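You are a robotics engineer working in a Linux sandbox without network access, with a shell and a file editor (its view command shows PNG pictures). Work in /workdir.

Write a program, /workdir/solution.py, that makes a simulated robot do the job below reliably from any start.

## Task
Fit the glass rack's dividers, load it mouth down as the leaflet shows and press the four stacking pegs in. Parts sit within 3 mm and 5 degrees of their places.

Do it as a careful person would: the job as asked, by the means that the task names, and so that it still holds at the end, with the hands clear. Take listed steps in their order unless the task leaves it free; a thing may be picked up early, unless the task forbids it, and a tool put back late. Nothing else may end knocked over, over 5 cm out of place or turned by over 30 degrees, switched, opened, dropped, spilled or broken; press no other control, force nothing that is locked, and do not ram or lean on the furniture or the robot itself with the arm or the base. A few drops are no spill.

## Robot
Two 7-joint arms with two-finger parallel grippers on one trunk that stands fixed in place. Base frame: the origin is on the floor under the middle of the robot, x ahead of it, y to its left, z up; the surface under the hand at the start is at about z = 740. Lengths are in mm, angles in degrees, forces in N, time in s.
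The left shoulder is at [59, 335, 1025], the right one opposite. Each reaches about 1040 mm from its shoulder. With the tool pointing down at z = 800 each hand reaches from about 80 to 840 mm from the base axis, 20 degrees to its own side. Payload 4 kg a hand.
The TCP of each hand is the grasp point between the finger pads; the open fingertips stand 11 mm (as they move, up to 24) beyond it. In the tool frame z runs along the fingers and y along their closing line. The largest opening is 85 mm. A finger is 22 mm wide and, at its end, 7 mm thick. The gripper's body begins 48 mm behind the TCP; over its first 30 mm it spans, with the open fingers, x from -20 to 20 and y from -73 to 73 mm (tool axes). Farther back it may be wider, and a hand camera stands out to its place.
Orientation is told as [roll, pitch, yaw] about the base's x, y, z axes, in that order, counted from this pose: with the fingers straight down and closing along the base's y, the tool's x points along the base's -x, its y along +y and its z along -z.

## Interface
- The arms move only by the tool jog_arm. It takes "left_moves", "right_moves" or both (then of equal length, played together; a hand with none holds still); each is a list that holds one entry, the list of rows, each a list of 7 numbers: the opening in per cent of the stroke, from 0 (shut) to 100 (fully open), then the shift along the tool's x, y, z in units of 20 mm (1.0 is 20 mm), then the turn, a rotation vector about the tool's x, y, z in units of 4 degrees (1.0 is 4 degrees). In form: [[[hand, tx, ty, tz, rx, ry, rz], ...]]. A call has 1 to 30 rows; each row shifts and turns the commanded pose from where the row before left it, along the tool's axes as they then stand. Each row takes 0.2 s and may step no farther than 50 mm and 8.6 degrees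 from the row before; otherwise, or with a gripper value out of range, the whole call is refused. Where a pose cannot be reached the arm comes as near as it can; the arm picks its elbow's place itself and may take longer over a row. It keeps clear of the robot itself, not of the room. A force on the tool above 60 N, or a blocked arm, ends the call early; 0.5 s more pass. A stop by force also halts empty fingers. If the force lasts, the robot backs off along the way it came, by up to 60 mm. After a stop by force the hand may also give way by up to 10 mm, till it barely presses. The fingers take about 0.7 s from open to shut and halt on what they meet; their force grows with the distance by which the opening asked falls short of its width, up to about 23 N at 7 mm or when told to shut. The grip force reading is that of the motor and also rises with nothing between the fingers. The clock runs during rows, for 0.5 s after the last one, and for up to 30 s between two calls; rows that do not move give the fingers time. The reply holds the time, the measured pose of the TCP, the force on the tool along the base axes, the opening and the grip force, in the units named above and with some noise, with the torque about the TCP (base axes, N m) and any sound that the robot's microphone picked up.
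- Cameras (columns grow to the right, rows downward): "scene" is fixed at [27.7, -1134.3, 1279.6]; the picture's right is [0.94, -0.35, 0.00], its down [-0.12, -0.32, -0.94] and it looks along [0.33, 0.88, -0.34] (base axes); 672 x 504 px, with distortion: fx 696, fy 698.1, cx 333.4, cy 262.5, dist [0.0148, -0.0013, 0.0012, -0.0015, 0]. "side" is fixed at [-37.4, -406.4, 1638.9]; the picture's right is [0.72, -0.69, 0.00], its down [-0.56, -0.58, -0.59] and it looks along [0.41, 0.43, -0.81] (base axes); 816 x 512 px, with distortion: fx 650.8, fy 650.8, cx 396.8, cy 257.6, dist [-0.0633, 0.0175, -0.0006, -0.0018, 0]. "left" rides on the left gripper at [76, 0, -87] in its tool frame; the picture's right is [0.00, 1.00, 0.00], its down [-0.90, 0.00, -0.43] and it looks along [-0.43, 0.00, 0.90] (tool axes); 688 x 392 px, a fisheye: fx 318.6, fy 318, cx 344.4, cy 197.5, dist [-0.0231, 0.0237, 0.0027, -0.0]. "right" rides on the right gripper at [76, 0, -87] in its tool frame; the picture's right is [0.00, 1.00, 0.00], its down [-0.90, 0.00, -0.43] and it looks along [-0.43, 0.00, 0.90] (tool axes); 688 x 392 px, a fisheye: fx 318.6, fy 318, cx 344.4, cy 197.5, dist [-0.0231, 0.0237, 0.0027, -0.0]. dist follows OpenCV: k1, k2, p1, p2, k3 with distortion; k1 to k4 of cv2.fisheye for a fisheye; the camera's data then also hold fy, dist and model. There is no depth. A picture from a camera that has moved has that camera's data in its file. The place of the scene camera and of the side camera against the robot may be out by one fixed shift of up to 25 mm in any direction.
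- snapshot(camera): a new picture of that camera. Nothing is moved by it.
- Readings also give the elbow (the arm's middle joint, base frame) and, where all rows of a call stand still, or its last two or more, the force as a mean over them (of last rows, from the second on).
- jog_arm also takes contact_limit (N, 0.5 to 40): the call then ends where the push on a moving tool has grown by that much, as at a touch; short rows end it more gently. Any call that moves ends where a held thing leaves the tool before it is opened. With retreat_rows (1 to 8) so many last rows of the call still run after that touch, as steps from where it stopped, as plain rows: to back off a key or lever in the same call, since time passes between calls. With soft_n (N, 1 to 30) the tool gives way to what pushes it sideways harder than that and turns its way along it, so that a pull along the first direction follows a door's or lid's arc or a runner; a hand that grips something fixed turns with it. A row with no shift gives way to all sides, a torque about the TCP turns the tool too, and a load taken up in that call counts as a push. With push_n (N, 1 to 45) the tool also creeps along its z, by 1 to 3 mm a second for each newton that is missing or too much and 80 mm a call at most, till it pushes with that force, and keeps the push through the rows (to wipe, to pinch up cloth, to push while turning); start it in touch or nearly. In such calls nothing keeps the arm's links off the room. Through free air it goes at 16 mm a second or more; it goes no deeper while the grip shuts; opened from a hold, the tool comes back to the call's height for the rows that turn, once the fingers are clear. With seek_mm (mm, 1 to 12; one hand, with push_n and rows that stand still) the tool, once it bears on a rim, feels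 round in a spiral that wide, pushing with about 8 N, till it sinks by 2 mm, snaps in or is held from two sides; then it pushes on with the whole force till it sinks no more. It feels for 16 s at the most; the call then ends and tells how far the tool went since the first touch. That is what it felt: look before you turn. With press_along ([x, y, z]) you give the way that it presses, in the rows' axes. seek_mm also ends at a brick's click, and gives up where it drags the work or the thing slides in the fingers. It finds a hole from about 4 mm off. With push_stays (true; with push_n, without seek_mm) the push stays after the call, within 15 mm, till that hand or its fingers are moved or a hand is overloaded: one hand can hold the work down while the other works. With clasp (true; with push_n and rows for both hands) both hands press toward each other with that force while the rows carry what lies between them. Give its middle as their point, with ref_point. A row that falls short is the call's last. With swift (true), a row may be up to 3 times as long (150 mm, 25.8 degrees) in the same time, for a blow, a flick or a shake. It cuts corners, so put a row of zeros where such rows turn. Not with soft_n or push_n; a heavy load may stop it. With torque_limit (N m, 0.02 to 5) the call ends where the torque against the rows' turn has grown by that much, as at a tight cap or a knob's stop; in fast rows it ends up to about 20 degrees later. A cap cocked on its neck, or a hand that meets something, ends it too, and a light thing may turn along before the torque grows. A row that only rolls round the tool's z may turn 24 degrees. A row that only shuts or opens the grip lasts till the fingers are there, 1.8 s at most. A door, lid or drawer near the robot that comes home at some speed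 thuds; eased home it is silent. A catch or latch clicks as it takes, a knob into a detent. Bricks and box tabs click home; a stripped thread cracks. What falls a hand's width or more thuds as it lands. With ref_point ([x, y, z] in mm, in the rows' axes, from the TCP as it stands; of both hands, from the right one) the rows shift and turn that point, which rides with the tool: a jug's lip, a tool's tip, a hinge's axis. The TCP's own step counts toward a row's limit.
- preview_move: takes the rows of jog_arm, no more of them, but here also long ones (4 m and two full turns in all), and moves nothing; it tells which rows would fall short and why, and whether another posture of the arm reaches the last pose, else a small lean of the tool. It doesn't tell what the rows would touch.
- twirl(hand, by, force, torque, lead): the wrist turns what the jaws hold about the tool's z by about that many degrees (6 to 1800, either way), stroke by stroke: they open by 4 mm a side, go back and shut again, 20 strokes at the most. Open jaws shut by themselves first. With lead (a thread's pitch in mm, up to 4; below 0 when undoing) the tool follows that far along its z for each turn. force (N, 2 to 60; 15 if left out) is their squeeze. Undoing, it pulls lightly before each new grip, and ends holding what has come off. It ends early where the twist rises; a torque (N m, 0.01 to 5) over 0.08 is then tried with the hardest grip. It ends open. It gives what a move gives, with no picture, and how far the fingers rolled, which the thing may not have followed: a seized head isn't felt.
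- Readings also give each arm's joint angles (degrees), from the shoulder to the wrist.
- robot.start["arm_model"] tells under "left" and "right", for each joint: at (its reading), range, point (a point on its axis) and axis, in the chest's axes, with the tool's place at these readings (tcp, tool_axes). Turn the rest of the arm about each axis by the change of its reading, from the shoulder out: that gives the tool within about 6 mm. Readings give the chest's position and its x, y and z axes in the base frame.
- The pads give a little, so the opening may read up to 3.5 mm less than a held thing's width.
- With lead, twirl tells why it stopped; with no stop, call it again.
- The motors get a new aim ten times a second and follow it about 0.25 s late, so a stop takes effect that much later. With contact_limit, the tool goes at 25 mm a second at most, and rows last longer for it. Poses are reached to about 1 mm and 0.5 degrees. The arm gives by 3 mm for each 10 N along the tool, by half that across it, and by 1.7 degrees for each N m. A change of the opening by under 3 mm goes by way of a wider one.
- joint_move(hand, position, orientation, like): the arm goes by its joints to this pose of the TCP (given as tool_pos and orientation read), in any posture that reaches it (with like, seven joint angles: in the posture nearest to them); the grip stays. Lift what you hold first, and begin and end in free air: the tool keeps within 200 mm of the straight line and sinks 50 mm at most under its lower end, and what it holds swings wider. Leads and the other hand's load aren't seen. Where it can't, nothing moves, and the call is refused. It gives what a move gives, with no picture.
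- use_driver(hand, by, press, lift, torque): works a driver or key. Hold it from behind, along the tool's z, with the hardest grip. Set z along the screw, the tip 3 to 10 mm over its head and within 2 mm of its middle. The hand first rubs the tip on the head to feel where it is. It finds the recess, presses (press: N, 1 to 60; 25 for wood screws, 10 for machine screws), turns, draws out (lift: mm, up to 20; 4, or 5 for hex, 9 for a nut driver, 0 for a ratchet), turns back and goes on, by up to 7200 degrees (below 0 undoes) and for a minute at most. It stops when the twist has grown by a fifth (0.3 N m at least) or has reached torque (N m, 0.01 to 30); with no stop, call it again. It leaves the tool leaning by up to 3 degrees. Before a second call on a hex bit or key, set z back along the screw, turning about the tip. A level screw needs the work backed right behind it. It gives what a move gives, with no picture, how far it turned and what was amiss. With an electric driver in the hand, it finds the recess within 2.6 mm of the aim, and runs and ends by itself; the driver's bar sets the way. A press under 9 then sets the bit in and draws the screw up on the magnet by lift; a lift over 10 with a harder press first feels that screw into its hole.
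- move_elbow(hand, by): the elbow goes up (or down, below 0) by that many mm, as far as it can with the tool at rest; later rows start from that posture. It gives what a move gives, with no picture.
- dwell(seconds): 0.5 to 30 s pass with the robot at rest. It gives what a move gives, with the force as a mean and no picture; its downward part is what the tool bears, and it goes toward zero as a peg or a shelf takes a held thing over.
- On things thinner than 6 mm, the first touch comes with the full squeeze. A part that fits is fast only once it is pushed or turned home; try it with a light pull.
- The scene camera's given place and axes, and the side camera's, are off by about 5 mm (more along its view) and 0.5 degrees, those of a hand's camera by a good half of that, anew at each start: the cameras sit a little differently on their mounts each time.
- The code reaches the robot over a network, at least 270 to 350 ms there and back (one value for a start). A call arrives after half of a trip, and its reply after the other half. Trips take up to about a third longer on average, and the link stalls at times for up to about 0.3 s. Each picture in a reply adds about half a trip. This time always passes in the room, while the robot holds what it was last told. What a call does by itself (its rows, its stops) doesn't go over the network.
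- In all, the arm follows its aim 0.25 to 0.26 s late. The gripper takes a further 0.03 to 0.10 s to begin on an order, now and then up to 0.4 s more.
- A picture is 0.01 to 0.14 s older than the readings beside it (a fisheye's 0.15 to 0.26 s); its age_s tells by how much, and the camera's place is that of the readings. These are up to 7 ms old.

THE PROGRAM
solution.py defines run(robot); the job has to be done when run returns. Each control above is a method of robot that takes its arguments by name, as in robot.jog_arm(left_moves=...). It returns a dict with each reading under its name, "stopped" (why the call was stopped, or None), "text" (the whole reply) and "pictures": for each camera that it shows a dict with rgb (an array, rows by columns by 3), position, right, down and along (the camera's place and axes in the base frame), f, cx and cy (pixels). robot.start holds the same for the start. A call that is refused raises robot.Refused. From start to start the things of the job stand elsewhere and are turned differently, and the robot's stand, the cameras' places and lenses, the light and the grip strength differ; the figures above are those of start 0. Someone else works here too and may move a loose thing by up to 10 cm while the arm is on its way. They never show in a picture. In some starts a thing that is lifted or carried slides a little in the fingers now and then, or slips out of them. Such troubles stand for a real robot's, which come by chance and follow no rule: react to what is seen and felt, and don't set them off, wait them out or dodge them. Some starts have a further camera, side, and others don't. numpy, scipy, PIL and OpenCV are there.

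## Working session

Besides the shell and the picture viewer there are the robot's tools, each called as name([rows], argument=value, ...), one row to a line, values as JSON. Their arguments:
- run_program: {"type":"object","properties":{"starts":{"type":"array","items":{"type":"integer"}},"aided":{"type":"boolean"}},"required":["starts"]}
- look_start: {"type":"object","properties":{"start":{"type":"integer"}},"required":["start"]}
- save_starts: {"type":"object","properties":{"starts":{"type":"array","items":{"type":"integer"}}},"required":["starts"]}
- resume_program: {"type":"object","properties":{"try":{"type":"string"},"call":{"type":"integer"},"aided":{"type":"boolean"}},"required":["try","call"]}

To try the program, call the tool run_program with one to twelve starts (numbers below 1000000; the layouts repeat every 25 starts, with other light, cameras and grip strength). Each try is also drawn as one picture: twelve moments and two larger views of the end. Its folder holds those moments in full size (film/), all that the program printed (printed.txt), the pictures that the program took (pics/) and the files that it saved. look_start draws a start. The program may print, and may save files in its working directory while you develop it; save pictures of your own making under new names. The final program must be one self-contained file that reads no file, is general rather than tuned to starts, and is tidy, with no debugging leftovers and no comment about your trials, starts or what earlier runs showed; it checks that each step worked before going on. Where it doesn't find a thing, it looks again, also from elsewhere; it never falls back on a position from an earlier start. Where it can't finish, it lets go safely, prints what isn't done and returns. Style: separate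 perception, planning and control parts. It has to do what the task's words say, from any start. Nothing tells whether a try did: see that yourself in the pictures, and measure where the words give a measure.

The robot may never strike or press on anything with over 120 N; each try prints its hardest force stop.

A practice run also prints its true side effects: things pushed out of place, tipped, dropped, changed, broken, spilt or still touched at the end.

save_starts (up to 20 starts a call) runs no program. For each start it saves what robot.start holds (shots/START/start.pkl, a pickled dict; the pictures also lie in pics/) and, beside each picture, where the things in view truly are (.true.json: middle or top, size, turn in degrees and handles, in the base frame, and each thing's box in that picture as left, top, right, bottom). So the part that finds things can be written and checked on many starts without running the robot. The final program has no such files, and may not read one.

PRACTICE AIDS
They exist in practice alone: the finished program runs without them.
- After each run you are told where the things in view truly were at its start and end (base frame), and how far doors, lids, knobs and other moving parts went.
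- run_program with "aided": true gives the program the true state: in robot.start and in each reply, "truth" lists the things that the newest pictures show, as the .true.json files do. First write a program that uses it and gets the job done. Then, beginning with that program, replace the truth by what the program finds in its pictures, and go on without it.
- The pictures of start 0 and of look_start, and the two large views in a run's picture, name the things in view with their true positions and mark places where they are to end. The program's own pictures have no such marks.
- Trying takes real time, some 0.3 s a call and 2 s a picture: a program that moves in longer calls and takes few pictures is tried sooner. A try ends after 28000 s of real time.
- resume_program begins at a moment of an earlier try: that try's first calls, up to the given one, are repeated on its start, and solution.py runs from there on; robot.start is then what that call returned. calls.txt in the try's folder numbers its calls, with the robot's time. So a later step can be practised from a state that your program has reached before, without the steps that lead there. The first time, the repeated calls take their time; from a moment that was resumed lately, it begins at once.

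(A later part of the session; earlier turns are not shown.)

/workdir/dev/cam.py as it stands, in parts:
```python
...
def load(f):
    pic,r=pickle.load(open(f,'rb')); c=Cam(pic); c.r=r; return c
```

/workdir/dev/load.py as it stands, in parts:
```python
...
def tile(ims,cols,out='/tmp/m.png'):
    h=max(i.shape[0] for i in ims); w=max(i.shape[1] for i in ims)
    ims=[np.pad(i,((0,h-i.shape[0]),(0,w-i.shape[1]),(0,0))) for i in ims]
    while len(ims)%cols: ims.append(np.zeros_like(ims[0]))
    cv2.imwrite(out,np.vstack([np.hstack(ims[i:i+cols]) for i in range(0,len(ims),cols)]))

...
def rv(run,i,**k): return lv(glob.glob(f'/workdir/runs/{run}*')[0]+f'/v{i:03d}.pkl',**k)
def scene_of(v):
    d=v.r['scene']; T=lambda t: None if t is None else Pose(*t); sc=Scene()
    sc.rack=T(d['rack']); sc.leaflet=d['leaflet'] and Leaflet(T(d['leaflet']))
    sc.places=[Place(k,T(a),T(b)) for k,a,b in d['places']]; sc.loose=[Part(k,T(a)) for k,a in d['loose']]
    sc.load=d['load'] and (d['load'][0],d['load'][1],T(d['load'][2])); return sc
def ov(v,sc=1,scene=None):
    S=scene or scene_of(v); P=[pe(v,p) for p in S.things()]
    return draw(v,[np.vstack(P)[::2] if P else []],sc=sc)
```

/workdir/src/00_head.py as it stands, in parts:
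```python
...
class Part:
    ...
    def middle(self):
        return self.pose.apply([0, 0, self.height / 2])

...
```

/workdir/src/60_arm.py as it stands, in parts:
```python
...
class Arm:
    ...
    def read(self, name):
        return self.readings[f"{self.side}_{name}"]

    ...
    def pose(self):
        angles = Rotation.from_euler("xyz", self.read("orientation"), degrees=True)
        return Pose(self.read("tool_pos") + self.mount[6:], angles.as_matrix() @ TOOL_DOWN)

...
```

run_program(starts=[6,8,10,3])

```text
start 6: the program ran to its end; ended at 19 s after 6 calls; force stops 0; side effects: none; picture: runs/011_start6/film.png
truly, at the start (base frame, mm): 
truly, at the end (base frame, mm): 
right [-10.  17. -46.  82.  12.  86. 145.]
  ok 3.3s [-64.  28. -73.  92.  28.  81. 168.] [ 135. -508. 1399.] [ 440. -440. 1040.] None
  ok 1.0s [-64.  28. -73.  92.  28.  81. 168.] [ 135. -508. 1399.] [ 440. -440. 1040.] None
left [132. -45.  76.  88.  44. 101. 129.]
  ok 9.6s [-64.  28. -72.  92.  27.  80. 169.] [ 136.  506. 1399.] [ 440.  440. 1040.] None
  ok 1.1s [-64.  28. -72.  92.  27.  80. 169.] [ 136.  506. 1399.] [ 440.  440. 1040.] None
[-65.  48. -99.  92.  47.  96. 148.] [ 180.  613. 1314.] time: 16.9
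left_tool_pos: [439.9, 439.5, 1039.8]
left_orientation: [0.0, 0.0, -0.1]
left_ft_force: [0.7, 0.4, -0.5]
left_wrist_torque: [-0.02, -0.02, 
[-62.  25. -67.  92.  24.  79. 172.] [ 134.  486. 1412.] time: 19.1
left_tool_pos: [439.9, 439.6, 1040.0]
left_orientation: [0.0, 0.0, -0.1]
left_ft_force: [0.0, 0.0, -0.2]
left_wrist_torque: [-0.04, 0.02, -

start 8: the program ran to its end; ended at 20 s after 6 calls; force stops 0; side effects: none; picture: runs/011_start8/film.png
truly, at the start (base frame, mm): 
truly, at the end (base frame, mm): 
right [  7.  32. -30.  72.  16.  80. 144.]
  ok 4.0s [-64.  28. -73.  92.  27.  80. 168.] [ 135. -509. 1396.] [ 440. -440. 1040.] None
  ok 1.0s [-64.  28. -73.  92.  27.  80. 168.] [ 135. -509. 1396.] [ 440. -440. 1040.] None
left [134. -48.  81.  96.  47.  93. 126.]
  ok 9.7s [-64.  28. -72.  92.  27.  80. 169.] [ 136.  507. 1401.] [ 440.  440. 1040.] None
  ok 1.0s [-64.  28. -72.  92.  27.  80. 169.] [ 139.  508. 1397.] [ 440.  440. 1040.] None
[-65.  47. -99.  92.  47.  95. 148.] [ 177.  612. 1315.] time: 17.7
left_tool_pos: [440.0, 439.7, 1039.7]
left_orientation: [0.0, -0.2, 0.0]
left_ft_force: [-0.8, -0.3, 0.2]
left_wrist_torque: [0.05, 0.01, -
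[-62.  25. -67.  92.  24.  79. 172.] [ 132.  486. 1409.] time: 19.9
left_tool_pos: [440.0, 439.8, 1040.0]
left_orientation: [0.0, -0.1, 0.0]
left_ft_force: [0.6, -0.7, 0.7]
left_wrist_torque: [-0.01, -0.05,

start 10: the program ran to its end; ended at 27 s after 6 calls; force stops 0; side effects: none; picture: runs/011_start10/film.png
truly, at the start (base frame, mm): 
truly, at the end (base frame, mm): 
right [  34.   30.   59.   84.  -26.   81. -154.]
  ok 17.0s [-64.  28. -73.  92.  27.  80. 168.] [ 137. -507. 1398.] [ 440. -440. 1040.] None
  ok 1.1s [-64.  28. -73.  92.  27.  80. 168.] [ 137. -507. 1398.] [ 440. -440. 1040.] None
left [  2.  24. -41.  83.  16.  78. 136.]
  ok 3.9s [-64.  28. -73.  91.  27.  81. 169.] [ 137.  506. 1400.] [ 440.  440. 1040.] None
  ok 1.1s [-64.  28. -73.  91.  27.  81. 169.] [ 137.  506. 1400.] [ 440.  440. 1040.] None
[-65.  47. -99.  91.  47.  96. 148.] [ 178.  614. 1313.] time: 25.1
left_tool_pos: [439.9, 439.8, 1039.7]
left_orientation: [-0.2, 0.1, -0.2]
left_ft_force: [-0.3, -0.2, -0.1]
left_wrist_torque: [0.01, 0.01,
[-61.  25. -66.  92.  23.  79. 173.] [ 134.  486. 1406.] time: 27.2
left_tool_pos: [440.0, 439.8, 1039.9]
left_orientation: [-0.1, 0.2, -0.2]
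left_ft_force: [-0.8, 0.3, 1.4]
left_wrist_torque: [0.0, 0.0, -0.

start 3: the program ran to its end; ended at 12 s after 6 calls; force stops 0; side effects: none; picture: runs/011_start3/film.png
truly, at the start (base frame, mm): 
truly, at the end (base frame, mm): 
right [ -3.  20. -40.  84.  13.  81. 142.]
  ok 3.6s [-64.  28. -73.  92.  27.  81. 169.] [ 139. -509. 1399.] [ 440. -440. 1040.] None
  ok 1.0s [-64.  28. -73.  92.  27.  81. 168.] [ 135. -509. 1399.] [ 440. -440. 1040.] None
left [-42.  29. -72.  92.  28.  80. 147.]
  ok 2.1s [-65.  30. -76.  92.  30.  82. 166.] [ 138.  521. 1392.] [ 440.  440. 1040.] None
  ok 1.0s [-65.  30. -76.  92.  30.  82. 166.] [ 139.  520. 1392.] [ 440.  440. 1040.] None
[-65.  47. -98.  92.  46.  95. 148.] [ 180.  608. 1317.] time: 9.6
left_tool_pos: [439.9, 439.7, 1039.7]
left_orientation: [-0.1, 0.0, 0.0]
left_ft_force: [0.2, 0.1, 0.2]
left_wrist_torque: [0.03, -0.01, 0.0
[-60.  23. -62.  92.  21.  78. 175.] [ 133.  476. 1412.] time: 11.9
left_tool_pos: [439.9, 439.8, 1040.0]
left_orientation: [0.0, 0.0, 0.0]
left_ft_force: [0.3, 0.6, -0.4]
left_wrist_torque: [0.01, 0.0, -0.0
```

```bash
cd /workdir/runs; f(){ echo "=== $1"; sed -n "$2p" 010_start$1/log.txt | cut -c1-210 | grep -v 'look v' | sed 's/F \[.*\] w/w/'; }; f 2 452,489; f 5 486,509; f 26 564,580; f 4 612,620; f 9 450,470; f 11 478,505
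```

```text
=== 2
     #384 r t650.5 n2 [452.2 -45.8 824.9] e [0.1 0.1 0. ] [  1.   1. -44.] w 53.3   
     #385 r t652.7 n7 [452.3 -46.3 915.1] e [ 0.2 -0.4  0.2] [  1.   1. -44.] w 53.3   
  rack [516.2  22.7] 0.68 share 0.96 (0.0s)
MEASURE brass [-66. -66.] err [1.8 1.1 0.4] fit 0.95 d [ 0.2 -1.8  1.1] (0.2s)
     #389 r t659.0 n16 [ 419.6 -295.8  958.2] e [ 0.7  1.4 -0.3] [42. -0.  0.] w 85.3   
PLAN left peg at [436.6 463.4 754.4] tilt 88 cost 38.8 open 40 tool [454.2 464.2 774. ] [-1.1 28.4  2.4] end [390.4 -86.8 831.9] [  0.7 -60.    0.7] (0.6s)
!! SETBACK in fetch : there is no free way for the left hand
PLAN left peg at [436.6 463.4 754.4] tilt 88 cost 47.0 open 40 tool [454.2 464.2 774. ] [-1.1 28.4  2.4] end [390.4 -86.8 831.9] [  0.7 -60.    0.7] (0.5s)
!! SETBACK in fetch : there is no free way for the left hand
PLAN left peg at [436.6 463.4 754.4] tilt 88 cost 43.8 open 40 tool [454.2 464.2 774. ] [-1.1 28.4  2.4] end [390.4 -86.8 831.9] [  0.7 -60.    0.7] (0.6s)
!! SETBACK in fetch : there is no free way for the left hand
PLAN left peg at [436.6 463.4 754.4] tilt 88 cost 44.8 open 40 tool [454.2 464.2 774. ] [-1.1 28.4  2.4] end [390.4 -86.8 831.9] [  0.7 -60.    0.7] (0.5s)
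!! SETBACK in fetch : there is no free way for the left hand
PLAN left peg at [436.6 463.4 754.4] tilt 88 cost 51.3 open 40 tool [454.2 464.2 774. ] [ -1.1  28.4 182.4] end [390.4 -86.8 831.9] [  0.7 -60.  180.7] (0.5s)
!! SETBACK in fetch : there is no free way for the left hand
PLAN left peg at [436.6 463.4 754.4] tilt 88 cost 54.4 open 30 tool [454.2 464.2 774. ] [-1.1 28.4  2.4] end [390.9 -81.8 831.9] [-14.8 -58.1 -14.3] (0.6s)
!! SETBACK in fetch : there is no free way for the left hand
     #397 r t668.2 n8 [ 635.4 -293.7  957. ] e [ 0.5  1.  -1.5] [42. -0.  0.] w 85.3   
PLAN left peg at [436.6 463.4 754.4] tilt 88 cost 54.7 open 40 tool [454.2 464.2 774. ] [-1.1 28.4  2.4] end [609.  -93.8 831.9] [ 30.6 -51.6  30.7] (0.6s)
!! SETBACK in fetch : there is no free way for the left hand
PLAN left peg at [436.6 463.4 754.4] tilt 88 cost 62.1 open 40 tool [449.7 464.  773.6] [ -0.5  13.5 182.4] end [609.2 -93.6 827.4] [ 38.3 -64.5 210.7] (0.5s)
     #400 l t676.4 n30 [468.7 464.5 898.1] e [-1.9 -0.2  0.3] [ -0.  13. 182.] w 40.1   
     #401 l t677.6 n2 [469.3 465.5 860.7] e [-1.3  0.8 -0.4] [ -0.  13. 182.] w 40.1   
  recheck p[-0.9  0.1 -0.5]:0.95 p[-0.3 -0.  -0.6]:0.94 (0.1s)
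     #403 l t679.6 n3 [460.3 464.6 814.3] e [ 0.6 -0.4  0.7] [ -1.  14. 184.] w 40.1   
     #405 l t681.5 n2 [460.8 465.6 813.1] e [0.8 0.3 1.1] [ -1.  15. 184.] w 40.1   
     #406 l t684.3 n10 [450.8 463.8 770.8] e [ 1.8 -0.4 -0.4] [ -1.  15. 184.] w 40.1 {'contact_limit': 4.0}  
     #407 l t685.5 n2 [448.8 464.3 772.5] e [ 0.5 -0.4  0.4] [ -1.  15. 184.] w 40.1   
     #408 l t691.6 n2 [448.1 465.6 772.4] e [-0.4  1.1  0.2] [ -1.  15. 183.] w 22.4   
!! SETBACK in fetch : the fingers did not close on the stacking peg
     #409 l t693.0 n2 [448.3 464.7 772.4] e [-0.  -0.2  0.1] [ -1.  15. 184.] w 32.6   
     #410 l t695.4 n8 [449.9 465.4 910. ] e [1.6 0.7 0. ] [ -1.  15. 184.] w 32.6   
     #411 r t698.8 n12 [ 418.6 -439.7 1039.4] e [-1.4 -1.1 -0.6] [ 0. -0.  0.] w 85.3   
END 13
=== 5
  rack [565.4 -55.4] -0.58 share 0.88 (0.0s)
MEASURE peg [-108. -108.] err [0.8 0.4 0.3] fit 0.83 d [0.8 0.1 0.4] (0.2s)
     #410 l t678.9 n21 [ 420.1  420.7 1040.6] e [ 0.1 -1.6  0.6] [-0.  0.  0.] w 29.7   
     #412 r t682.0 n10 [ 647.2 -158.   959.6] e [ 0.1 -0.4  1.1] [ 41.  -7. -10.] w 85.2   
PLAN left peg at [806.5 194.5 768.1] tilt 0 cost 73.8 open 40 tool [804.9 197.3 789.6] [-13.   -7.5 300. ] end [673.6  54.6 835.3] [-14.5  -3.7 284.4] (2.1s)
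!! SETBACK in fetch : there is no free way for the left hand
PLAN left peg at [806.5 194.5 768.1] tilt 0 cost 78.8 open 40 tool [804.9 197.3 789.6] [-13.   -7.5 300. ] end [674.5  54.7 835.3] [-15.    0.2 269.4] (2.0s)
!! SETBACK in fetch : there is no free way for the left hand
PLAN left peg at [806.5 194.5 768.1] tilt 0 cost 96.3 open 40 tool [804.9 197.3 789.6] [-13.   -7.5 300. ] end [675.3  54.6 835.3] [-14.4   4.  254.4] (1.9s)
!! SETBACK in fetch : there is no free way for the left hand
PLAN left peg at [806.5 194.5 768.1] tilt 0 cost 107.1 open 40 tool [804.9 197.3 789.6] [-13.   -7.5 300. ] end [674.5  54.7 835.3] [-15.    0.2 269.4] (1.8s)
!! SETBACK in fetch : there is no free way for the left hand
PLAN left peg at [806.5 194.5 768.1] tilt 0 cost 101.2 open 40 tool [804.9 197.3 789.6] [-13.   -7.5 300. ] end [674.5  54.7 835.3] [-15.    0.2 269.4] (1.8s)
!! SETBACK in fetch : there is no free way for the left hand
PLAN left peg at [806.5 194.5 768.1] tilt 0 cost 113.3 open 40 tool [804.9 197.3 789.6] [-13.   -7.5 300. ] end [675.3  54.6 835.3] [-14.4   4.  254.4] (1.8s)
!! SETBACK in fetch : there is no free way for the left hand
PLAN left peg at [806.5 194.5 768.1] tilt 0 cost 108.6 open 40 tool [804.9 197.3 789.6] [-13.   -7.5 300. ] end [675.3  54.6 835.3] [-14.4   4.  254.4] (1.8s)
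!! SETBACK in fetch : there is no free way for the left hand
     #421 r t702.4 n12 [ 572.7 -124.   957.9] e [ 0.8  0.  -0.6] [36. 21. 30.] w 85.2   
PLAN left peg at [806.5 194.5 768.1] tilt 0 cost 88.8 open 40 tool [804.9 197.3 789.6] [-13.   -7.5 300. ] end [458.5  56.9 835.3] [-15.    0.2 269.4] (1.8s)
!! SETBACK in fetch : there is no free way for the left hand
     #423 r t706.9 n15 [ 416.3 -475.3 1041.2] e [-3.7  2.4  1.2] [-0. -0. -0.] w 85.2   
END 14
=== 26
     #476 l t766.0 n6 [ 665.1 -107.6  838. ] e [-0.3  0.  21.6] [ -4. -14. -15.] w 18.3 {'contact_limit': 21.6} stopped in row 6 (left hand): the force on the tool changed by as much as was a
     #477 l t767.4 n2 [ 665.2 -107.8  837.6] e [ 0.1 -0.2 -0.4] [ -4. -14. -15.] w 29.1   
     #478 l t769.7 n7 [ 665.1 -108.1  926.7] e [-0.  -0.4 -1.1] [ -4. -14. -15.] w 29.1   
  rack [560.   -0.1] 0.14 share 0.87 (0.0s)
MEASURE peg [ 108. -108.] err [0.5 0.4 0.2] fit 0.88 d [ 0.4 -0.4  0.4] (0.2s)
!! SETBACK in post_lookout : there is no free way for the left hand
!! SETBACK in post_lookout : there is no free way for the left hand
!! SETBACK in post_lookout : there is no free way for the left hand
!! SETBACK in post_lookout : there is no free way for the left hand
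!! SETBACK in post_lookout : there is no free way for the left hand
!! SETBACK in post_lookout : there is no free way for the left hand
!! SETBACK in post_lookout : there is no free way for the left hand
!! SETBACK in post_lookout : there is no free way for the left hand
     #481 r t779.9 n16 [ 420.6 -450.9 1040.1] e [ 0.6 -0.9  0.1] [ 0.  0. -0.] w 85.1   
END 16
=== 4
MEASURE peg [-108.  108.] err [0.7 1.8 1.1] fit 0.77 d [0.3 0.6 1.8] (0.1s)
MEASURE peg [-108. -108.] err [0.4 0.9 0.8] fit 0.91 d [-0.4  0.   0.9] (0.1s)
     #507 l t872.1 n11 [449.7 198.5 927.4] e [-0.7  0.7 -1.1] [-42.  -0.   0.] w 85.3   
     #510 r t876.9 n13 [ 555.2 -192.   928.3] e [ 0.7 -1.4 -0.2] [36. 21. 30.] w 85.4   
!! SETBACK in look_at : there is no free way for the right hand
     #512 l t881.1 n13 [ 423.4  400.2 1042.6] e [3.4 0.3 2.6] [ 0.  0. -0.] w 85.3   
END 17
=== 9
  rack [521.1  64.5] 1.13 share 0.95 (0.0s)
MEASURE brass [-66. -66.] err [1.3 0.5 0.3] fit 0.82 d [-0.9 -0.9  0.5] (0.2s)
     #381 r t628.8 n16 [ 455.  -153.7  958.6] e [1.5 1.1 0.1] [ 21. -36. -60.] w 85.2   
PLAN left peg at [755.3 347.4 768.4] tilt 0 cost 5.2 open 40 tool [755.3 347.4 790.3] [ 0. -0. -0.] end [631.2 -41.3 835.7] [ 0.  -0.   1.1] (0.2s)
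     #383 l t633.1 n13 [747.4 342.3 968.9] e [-7.9 -5.1 88.6] [-1. -0. -0.] w 39.7   
!! SETBACK in fetch : the left hand did not get where it was sent
     #385 r t637.7 n14 [ 388.2 -254.5  959.7] e [0.2 0.2 1.2] [ 41.  -7. -10.] w 84.8   
PLAN left peg at [755.3 347.4 768.4] tilt 0 cost 6.8 open 40 tool [755.3 347.4 790.3] [ 0. -0. 15.] end [415.2 -45.6 835.7] [ 0.  -0.   1.1] (0.3s)
!! SETBACK in fetch : there is no free way for the left hand
     #388 r t641.8 n10 [ 502.  -208.4  957.2] e [-1.   0.3 -1.3] [ 32. -27. -40.] w 84.8   
PLAN left peg at [755.3 347.4 768.4] tilt 0 cost 12.3 open 40 tool [755.3 347.4 790.3] [ 0. -0. 30.] end [631.2 -41.3 835.7] [ 0.  -0.   1.1] (0.3s)
     #390 l t647.9 n21 [751.1 349.8 969.1] e [-4.2  2.4 88.8] [-0. -0. 30.] w 39.7   
!! SETBACK in fetch : the left hand did not get where it was sent
PLAN left peg at [755.3 347.4 768.4] tilt 0 cost 9.2 open 40 tool [755.3 347.4 790.3] [ 0. -0. -0.] end [631.2 -41.3 835.7] [ 0.  -0.  31.1] (0.3s)
     #392 l t654.9 n21 [746.7 346.2 968.9] e [-8.6 -1.2 88.6] [ 0.  0. -0.] w 39.7   
!! SETBACK in fetch : the left hand did not get where it was sent
PLAN left peg at [755.3 347.4 768.4] tilt 0 cost 9.1 open 40 tool [755.3 347.4 790.3] [ 0. -0. 15.] end [631.2 -41.3 835.7] [ 0.  -0.  31.1] (0.3s)
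     #394 l t660.1 n16 [751.5 346.9 968.1] e [-3.8 -0.5 87.8] [-0. -0. 15.] w 39.7   
!! SETBACK in fetch : the left hand did not get where it was sent
PLAN left peg at [755.3 347.4 768.4] tilt 0 cost 16.7 open 40 tool [752.3 346.6 789.8] [  3.9 -14.5  15. ] end [628.1 -40.5 835.3] [ -3.6 -14.6 -13.9] (0.3s)
=== 11
HELD peg w 18.7 in hand [-0.1 -0.  49.8] ax[   0    0 -100] yaw-179.8 (1.0s)
     #403 l t690.8 n22 [405.5 118.1 865.6] e [-0.9  0.4 -0.4] [-0.  0.  1.] w 18.7   
  rack [516.7  12.3] -178.79 share 0.94 (0.0s)
  INHAND peg [ 1.  -0.2 47.2] ax[   2    0 -100] yaw-179.8 fit 0.57 (0.4s)
  slid 3.6 (0.5s)
     #406 l t693.7 n2 [408.1 118.7 851.3] e [-0.5  0.5 -0.1] [-0.  1.  1.] w 18.7   
     #407 l t695.0 n2 [408.6 117.7 852.6] e [-0.3 -0.1  1.1] [-0.  1.  1.] w 18.7   
     #408 l t696.8 n4 [408.4 118.2 843.2] e [-0.3 -0.   2.4] [0. 1. 1.] w 18.7 {'contact_limit': 4.0} stopped in row 4 (left hand): the force on the tool changed by as much as was asked; the 
     #409 l t698.8 n7 [408.3 118.5 835.5] e [-0.1  0.3 19.5] [0. 1. 1.] w 18.7 {'contact_limit': 23.1} stopped in row 6 (left hand): the force on the tool changed by as much as was asked; the
     #410 l t700.3 n2 [408.6 117.4 835.5] e [ 0.3 -1.1  0. ] [0. 1. 1.] w 29.3   
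     #411 l t702.6 n7 [407.9 117.7 925.7] e [-0.5 -0.4  0.2] [0. 1. 1.] w 29.3   
  rack [516.8  12.3] -178.83 share 0.96 (0.0s)
MEASURE peg [ 108. -108.] err [0.9 0.4 0.9] fit 0.89 d [-0.9  0.1  0.4] (0.2s)
!! SETBACK in choose_fetch : no stacking peg was found where a hand can take it
!! SETBACK in choose_fetch : no stacking peg was found where a hand can take it
!! SETBACK in choose_fetch : no stacking peg was found where a hand can take it
!! SETBACK in choose_fetch : no stacking peg was found where a hand can take it
!! SETBACK in choose_fetch : no stacking peg was found where a hand can take it
!! SETBACK in choose_fetch : no stacking peg was found where a hand can take it
!! SETBACK in choose_fetch : no stacking peg was found where a hand can take it
!! SETBACK in choose_fetch : no stacking peg was found where a hand can take it
     #414 l t712.8 n15 [ 417.8  458.1 1040.5] e [-2.2  2.   0.5] [ 0.  0. -0.] w 29.3   
     #415 r t716.7 n15 [ 419.4 -446.2 1042.2] e [-0.6 -2.3  2.2] [-0.  0. -0.] w 84.8   
END 16
```

```bash
cd /workdir; cat > /tmp/b.py <<'E'
import cv2,glob,numpy as np,sys
ims=[]
for s in (2,5,9,11):
    f=sorted(glob.glob(f'/workdir/runs/010_start{s}/film/*'))
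    ims.append(cv2.imread(f[-3 if len(f)>12 else -1]))
print(f)
h=max(i.shape[0] for i in ims); w=max(i.shape[1] for i in ims)
ims=[np.pad(i,((0,h-i.shape[0]),(0,w-i.shape[1]),(0,0))) for i in ims]
cv2.imwrite('/tmp/m.png',np.vstack([np.hstack(ims[:2]),np.hstack(ims[2:])]))
E
python3 /tmp/b.py | cut -c1-400; for s in 2 5 9 11; do grep -A1 SURVEY runs/010_start$s/log.txt | tr '|' '\n' | grep -E 'SURVEY|peg' | tr '\n' ' '; echo; done; grep PLAN runs/010_start11/log.txt | tail -4 | cut -c1-150
```

```text
['/workdir/runs/010_start11/film/00_0s.png', '/workdir/runs/010_start11/film/01_26s.png', '/workdir/runs/010_start11/film/02_67s.png', '/workdir/runs/010_start11/film/03_95s.png', '/workdir/runs/010_start11/film/04_123s.png', '/workdir/runs/010_start11/film/05_175s.png', '/workdir/runs/010_start11/film/06_217s.png', '/workdir/runs/010_start11/film/07_313s.png', '/workdir/runs/010_start11/film/08_3
SURVEY leaflet [674.   45.5 740. ] ax[  0   0 100] yaw-1.0  peg [348.3  30.1 769.1] t0 f0.88   peg [323.4 308.2 770.1] t0 f0.83   peg [490.3 529.3 767.3] t0 f0.79   peg [436.6 463.4 754.4] t88 f0.85  
SURVEY leaflet [725. -46. 740.] ax[  0   0 100] yaw-1.0  peg [841.7 208.8 752.5] t90 f0.83   peg [418.4 205.4 771.4] t0 f0.75   peg [806.5 194.5 768.1] t0 f0.76   peg [434.8 376.3 771.2] t0 f0.73  
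SURVEY leaflet [717.   51.5 740. ] ax[  0   0 100] yaw0.0  peg [411.  432.8 771. ] t0 f0.95   peg [469.8 547.7 767.3] t0 f0.91   peg [756.2 346.9 769.6] t0 f0.83   peg [368.7 424.  766.9] t0 f0.86  
SURVEY leaflet [721.5   1.5 740. ] ax[  0   0 100] yaw0.0  peg [818.7 244.2 768.6] t0 f0.94   peg [718.1 358.6 769.9] t0 f0.95   peg [492.  271.7 771.9] t0 f1.00   peg [547.7 343.9 772.1] t0 f0.69  
PLAN right brass at [ 554.7 -374.2  781.9] tilt 0 cost 15.1 open 66 tool [ 554.7 -374.2  821.9] [ -0.   0. -90.] end [584.2 -52.1 824. ] [  0.   -0.  
PLAN left peg at [492.4 272.  771.8] tilt 0 cost -2.1 open 40 tool [492.4 272.  793.6] [-0. -0.  0.] end [411.5 -98.3 835.7] [ 0.  -0.   1.3] (0.2s)
PLAN left peg at [548.2 344.3 772. ] tilt 0 cost 0.9 open 40 tool [548.2 344.3 793.9] [ 0. -0.  0.] end [622.4 122.6 835.7] [ 0.  -0.   1.2] (0.3s)
PLAN left peg at [719.6 359.7 769.7] tilt 0 cost 6.5 open 40 tool [719.6 359.7 791.6] [ 0. -0.  0.] end [406.5 117.8 835.7] [ 0.  -0.   1.3] (0.8s)
```

View /tmp/m.png

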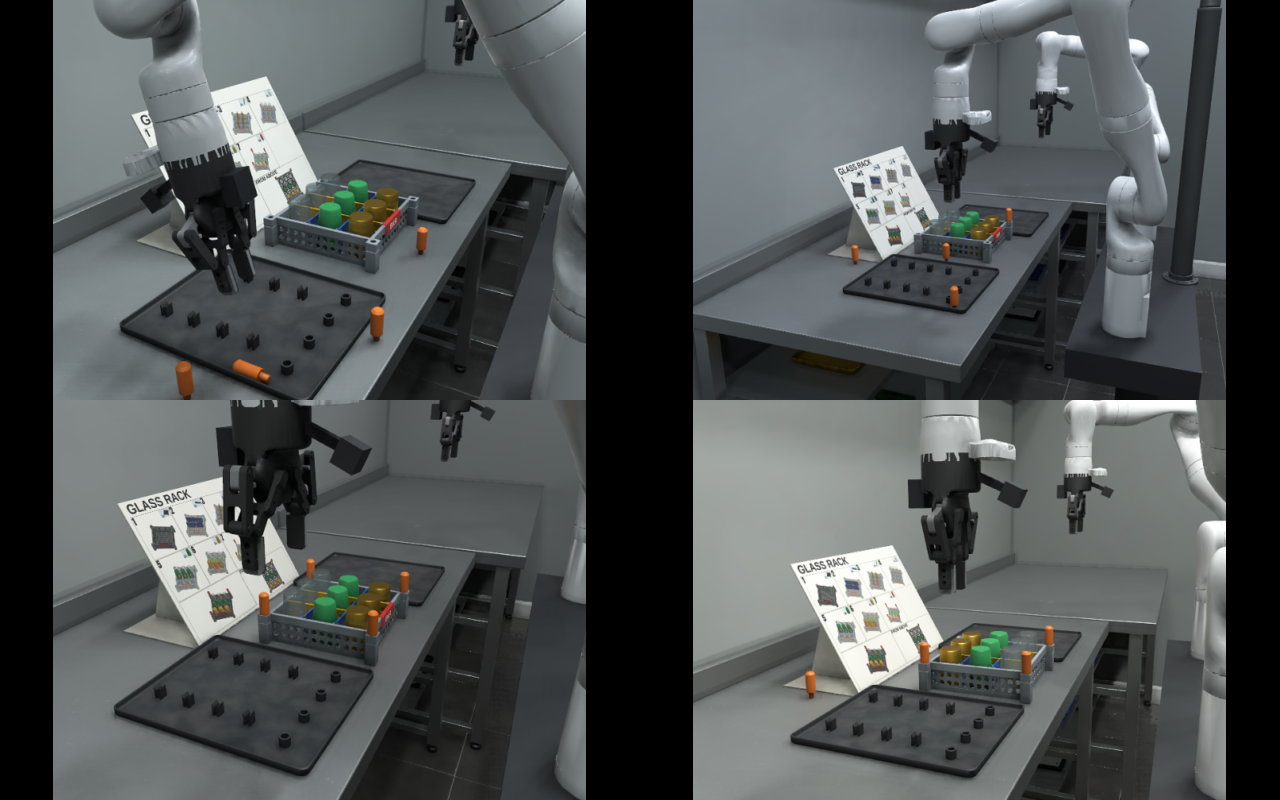

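```bash
cd /workdir; sed -n '400,480p' runs/010_start0/log.txt | cut -c1-175 | sed 's/F \(\[[^]]*\]\) w/\1 w/' | grep -v 'preview' | head -64; grep -n 'look' runs/010_start2/log.txt | tail -2
```

```text
  rack [417.7 -10.2] 83.26 share 0.99 (0.0s)
MEASURE brass [-66.  66.] err [0.3 0.3 0.2] fit 0.83 d [0.2 0.2 0.3] (0.2s)
     #332 r t565.0 n14 [ 484.1 -339.5  958.3] e [-0.9 -0.3 -0.2] [ 41.  -7. -10.] [ 0.9  0.  -0.2] w 85.1   
PLAN left peg at [322.7 226.2 753.3] tilt 88 cost 47.8 open 40 tool [329.9 215.5 772.7] [ 12.    5.3 129.1] end [ 497.4 -141.8  827.4] [ 46.4 -58.9 218.3] (0.9s)
     #334 l t571.6 n27 [337.1 196.1 860.9] e [-1.  -0.7  0.5] [ 12.   6. 129.] [-0.3 -0.7 -0.7] w 40.4   
     look v100 left [337.1 196.1 860.9] call 335
  recheck p[-0.   0.6 -0.1]:0.94 (0.1s)
     #336 l t573.7 n3 [334.1 205.4 812.5] e [-0.6 -0.5 -0.3] [ 13.   6. 129.] [ 0.6  0.5 -0.2] w 40.4   
     look v101 left [334.1 205.4 812.5] call 337
     #338 l t575.6 n2 [336.  205.2 812.1] e [ 0.1 -0.2  0.1] [ 15.   7. 129.] [ 0.3 -0.1  0.2] w 40.4   
     #339 l t578.4 n10 [331.5 215.3 775.9] e [ 1.2 -0.4  4.5] [ 14.   7. 129.] [-0.2 -0.4  1.2] w 40.4 {'contact_limit': 4.0} stopped in row 10 (left hand): the force on the
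     #340 l t579.6 n2 [331.6 215.1 775.8] e [ 1.2 -0.5  4.4] [ 14.   7. 129.] [-0.6  0.5  1. ] w 40.4 {'contact_limit': 4.0} stopped in row 2 (left hand): the force on the t
!! SETBACK in fetch : the fingers met something on their way down to the stacking peg
     #341 l t582.1 n8 [330.9 215.  910.9] e [-0.7 -0.1  0.9] [ 14.   7. 129.] [ 0.  -0.6 -0.9] w 40.4   
     #343 r t586.0 n10 [ 377.7 -299.4  957.6] e [-1.   0.1 -0.9] [39. 14. 20.] [ 0.2 -0.4 -0.4] w 85.1   
     #347 r t590.7 n14 [ 430.3 -359.7  980.6] e [-0.1 -0.6  0.4] [ 39. -14. -20.] [ 0.2 -0.5  0.1] w 85.1   
PLAN left peg at [322.6 227.2 752.8] tilt 91 cost 44.3 open 40 tool [330.4 215.6 771.4] [ 14.5   7.2 128.9] end [ 494.9 -137.5  827.4] [ 29.6 -68.9 203.3] (0.8s)
     #349 l t592.9 n5 [341.4 192.8 857.5] e [-0.2 -0.3 -0.4] [ 14.   7. 129.] [-0.3 -0.1  0.2] w 40.4   
     look v102 left [341.4 192.8 857.5] call 350
  recheck p[-0.2  0.3 -0.5]:0.94 (0.1s)
     #351 l t595.1 n3 [336.2 205.2 810.1] e [ 0.7 -0.  -1.1] [ 15.   7. 129.] [-0.1  0.  -0.3] w 40.4   
     look v103 left [336.2 205.2 810.1] call 352
     #353 l t598.5 n10 [330.4 215.9 776.6] e [ 0.7 -0.1  5.3] [ 15.   7. 129.] [-0.5  0.7  2.2] w 40.4 {'contact_limit': 4.0} stopped in row 10 (left hand): the force on the
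     #354 l t599.8 n3 [330.6 215.7 776.6] e [ 0.5 -0.3  5.9] [ 15.   7. 129.] [0.4 0.5 0.5] w 40.4 {'contact_limit': 4.0} stopped in row 2 (left hand): the force on the tool
!! SETBACK in fetch : the fingers met something on their way down to the stacking peg
     #355 l t602.2 n8 [330.9 215.9 909.9] e [ 0.3  0.2 -0.1] [ 15.   8. 129.] [ 0.5 -0.5  0.8] w 40.4   
     #357 r t606.6 n12 [ 378.3 -299.7  959. ] e [-0.4 -0.2  0.5] [39. 14. 20.] [-0.1  1.6  0.6] w 85.1   
PLAN left peg at [322.2 227.8 752.2] tilt 92 cost 44.8 open 40 tool [327.6 219.4 768.8] [  3.3  -1.7 128.3] end [ 281.1 -107.2  823.3] [ 12.9 -89.1 188.3] (0.8s)
     #360 l t609.3 n6 [325.3 213.6 858.6] e [ 0.4 -0.5 -0. ] [  4.  -2. 128.] [0.  0.6 0.1] w 40.4   
     look v104 left [325.3 213.6 858.6] call 361
  recheck p[ 0.4 -0.4 -0.6]:0.86 (0.1s)
     #362 l t611.4 n3 [327.3 216.9 810.4] e [ 1.1 -0.3  0.1] [  3.  -2. 128.] [-0.5  0.2 -0.4] w 40.4   
     look v105 left [327.3 216.9 810.4] call 363
     #364 l t614.5 n10 [326.2 218.7 782.5] e [-1.2 -0.4 14.2] [  3.  -2. 128.] [-0.6  0.4  3.3] w 40.4 {'contact_limit': 4.0} stopped in row 8 (left hand): the force on the 
     #365 l t615.8 n4 [326.  218.8 782.5] e [-2.  -0.1 14.1] [  3.  -2. 128.] [-0.5 -0.6  2. ] w 40.4 {'contact_limit': 4.0} stopped in row 2 (left hand): the force on the t
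!! SETBACK in fetch : the fingers met something on their way down to the stacking peg
     #366 l t618.2 n8 [326.2 217.8 909.4] e [ 0.2 -1.  -0.6] [  3.  -2. 128.] [ 0.9  0.1 -0.3] w 40.4   
PLAN left peg at [322.6 227.3 751.7] tilt 91 cost 54.1 open 30 tool [328.  218.9 768.3] [  3.1  -1.9 128.4] end [ 281.1 -107.2  823.3] [ 12.9 -89.1 188.3] (0.7s)
     #368 l t621.2 n5 [325.3 213.3 858. ] e [ 0.3 -0.7 -0.2] [  3.  -2. 128.] [ 0.8 -0.3  0. ] w 30.5   
     look v106 left [325.3 213.3 858. ] call 369
  recheck p[-0.2  0.1 -0.4]:0.86 (0.1s)
     #370 l t623.3 n3 [326.9 217.1 810. ] e [ 0.8 -0.1 -0. ] [  3.  -2. 128.] [-0.4  1.1  0. ] w 30.5   
     look v107 left [326.9 217.1 810. ] call 371
     #372 l t625.2 n2 [325.8 216.  809.9] e [-0.2 -0.5 -0.3] [  3.  -2. 128.] [ 0.3 -0.8 -0.1] w 30.5   
     #373 l t626.5 n2 [326.4 216.2 810.1] e [-0.3 -0.5 -0.2] [  3.  -2. 128.] [-0.3  0.3 -0.3] w 30.5   
     #374 l t629.4 n10 [329.  219.3 770.8] e [1.  0.3 2.4] [  3.  -2. 128.] [-0.1  0.4 -0.1] w 30.1 {'contact_limit': 4.0} stopped in row 10 (left hand): the force on the to
     #375 l t630.6 n2 [329.  219.2 769.3] e [1.1 0.5 1. ] [  3.  -2. 128.] [2.4 1.3 1.6] w 29.6   
     #376 l t632.1 n2 [326.4 217.8 769.1] e [-1.5 -0.9  0.8] [  3.  -2. 128.] [-3.1 -1.6  3.6] w 18.5   
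HELD peg w 18.5 in hand [-36.9   0.1  17.6] ax[100   0   1] yaw33.0 (1.0s)
     #379 l t639.7 n26 [ 280.6 -106.4  853.3] e [0.5 0.9 0.2] [ 13. -89. 188.] [0.5 0.1 0.3] w 18.5   
     look v108 left [ 280.6 -106.4  853.3] call 380
     look v109 right [ 378.4 -299.8  959.1] call 381
  rack [417.7 -10.2] 83.28 share 0.89 (0.0s)
  INHAND peg [-37.5   0.1  17.3] ax[100   0  -3] yaw173.7 fit 0.69 (0.2s)
  slid 2.6 (0.3s)
     #382 l t642.3 n2 [ 281.8 -107.1  842.7] e [-0.1 -0.1  0.4] [ 13. -87. 188.] [-0.6 -1.1  0.1] w 18.5   
     #383 l t643.9 n4 [ 282.8 -106.8  833.7] e [0.8 0.2 1.6] [ 13. -87. 188.] [-0.7  1.1  3.1] w 18.5 {'contact_limit': 4.0}  
     #384 l t645.9 n6 [ 283.2 -107.   823.8] e [ 1.2  0.  13.7] [ 13. -88. 189.] [ 1.6  0.3 -0.6] w 18.5 {'contact_limit': 16.9} stopped in row 6 (left hand): the force on t
     #385 l t647.4 n2 [ 283.  -107.3  824.2] e [-0.2 -0.3  0.4] [ 13. -88. 188.] [-0.6 -0.4 -1. ] w 29.2   
     #386 l t649.6 n7 [ 282.8 -108.   914.5] e [-0.3 -0.9  0.5] [ 13. -88. 188.] [-0.8  0.1 -0.1] w 29.2   
     look v110 left [ 282.8 -108.   914.5] call 387
     look v111 right [ 378.3 -299.8  959.1] call 388
  rack [417.8 -10.2] 83.20 share 0.91 (0.0s)
MEASURE peg [-108.  108.] err [0.5 0.8 0.3] fit 0.75 d [ 0.2 -0.5  0.8] (0.2s)
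477:     look v116 left [469.3 465.5 860.7] call 402
480:     look v117 left [460.3 464.6 814.3] call 404
```

```bash
cd /workdir; cat > /tmp/b.py <<'E'
exec(open('/workdir/dev/load.py').read())
ims=[ov(rv('010_start0',100)),ov(rv('010_start2',116)),ov(rv('010_start2',117))]
# plan views of divider tray in the divider frame
for run,i,j in (('010_start0',9,19),('010_start2',25,40),('010_start9',9,19)):
    for k in range(j,j+12):
        sc=scene_of(rv(run,k))
        if sc.loose: break
    D=[p for p in sc.loose if p.kind in DIVIDERS]
    print(run,[(p.kind,p.middle.round(1).tolist(),round(p.pose.yaw,1)) for p in D])
tile(ims,2)
E
python3 /tmp/b.py
```

```text
010_start0 [('blue', [420.4, 294.1, 773.1], -89.8), ('blue', [530.2, 294.4, 772.8], -90.0), ('yellow', [475.6, 294.5, 772.8], 90.1), ('yellow', [365.5, 294.0, 773.0], 90.2)]
010_start2 []
010_start9 [('blue', [569.4, 345.9, 771.1], 90.0), ('blue', [679.3, 345.6, 771.4], -89.9), ('yellow', [624.5, 345.8, 771.5], 90.1), ('yellow', [514.3, 345.6, 771.3], 90.1)]
```

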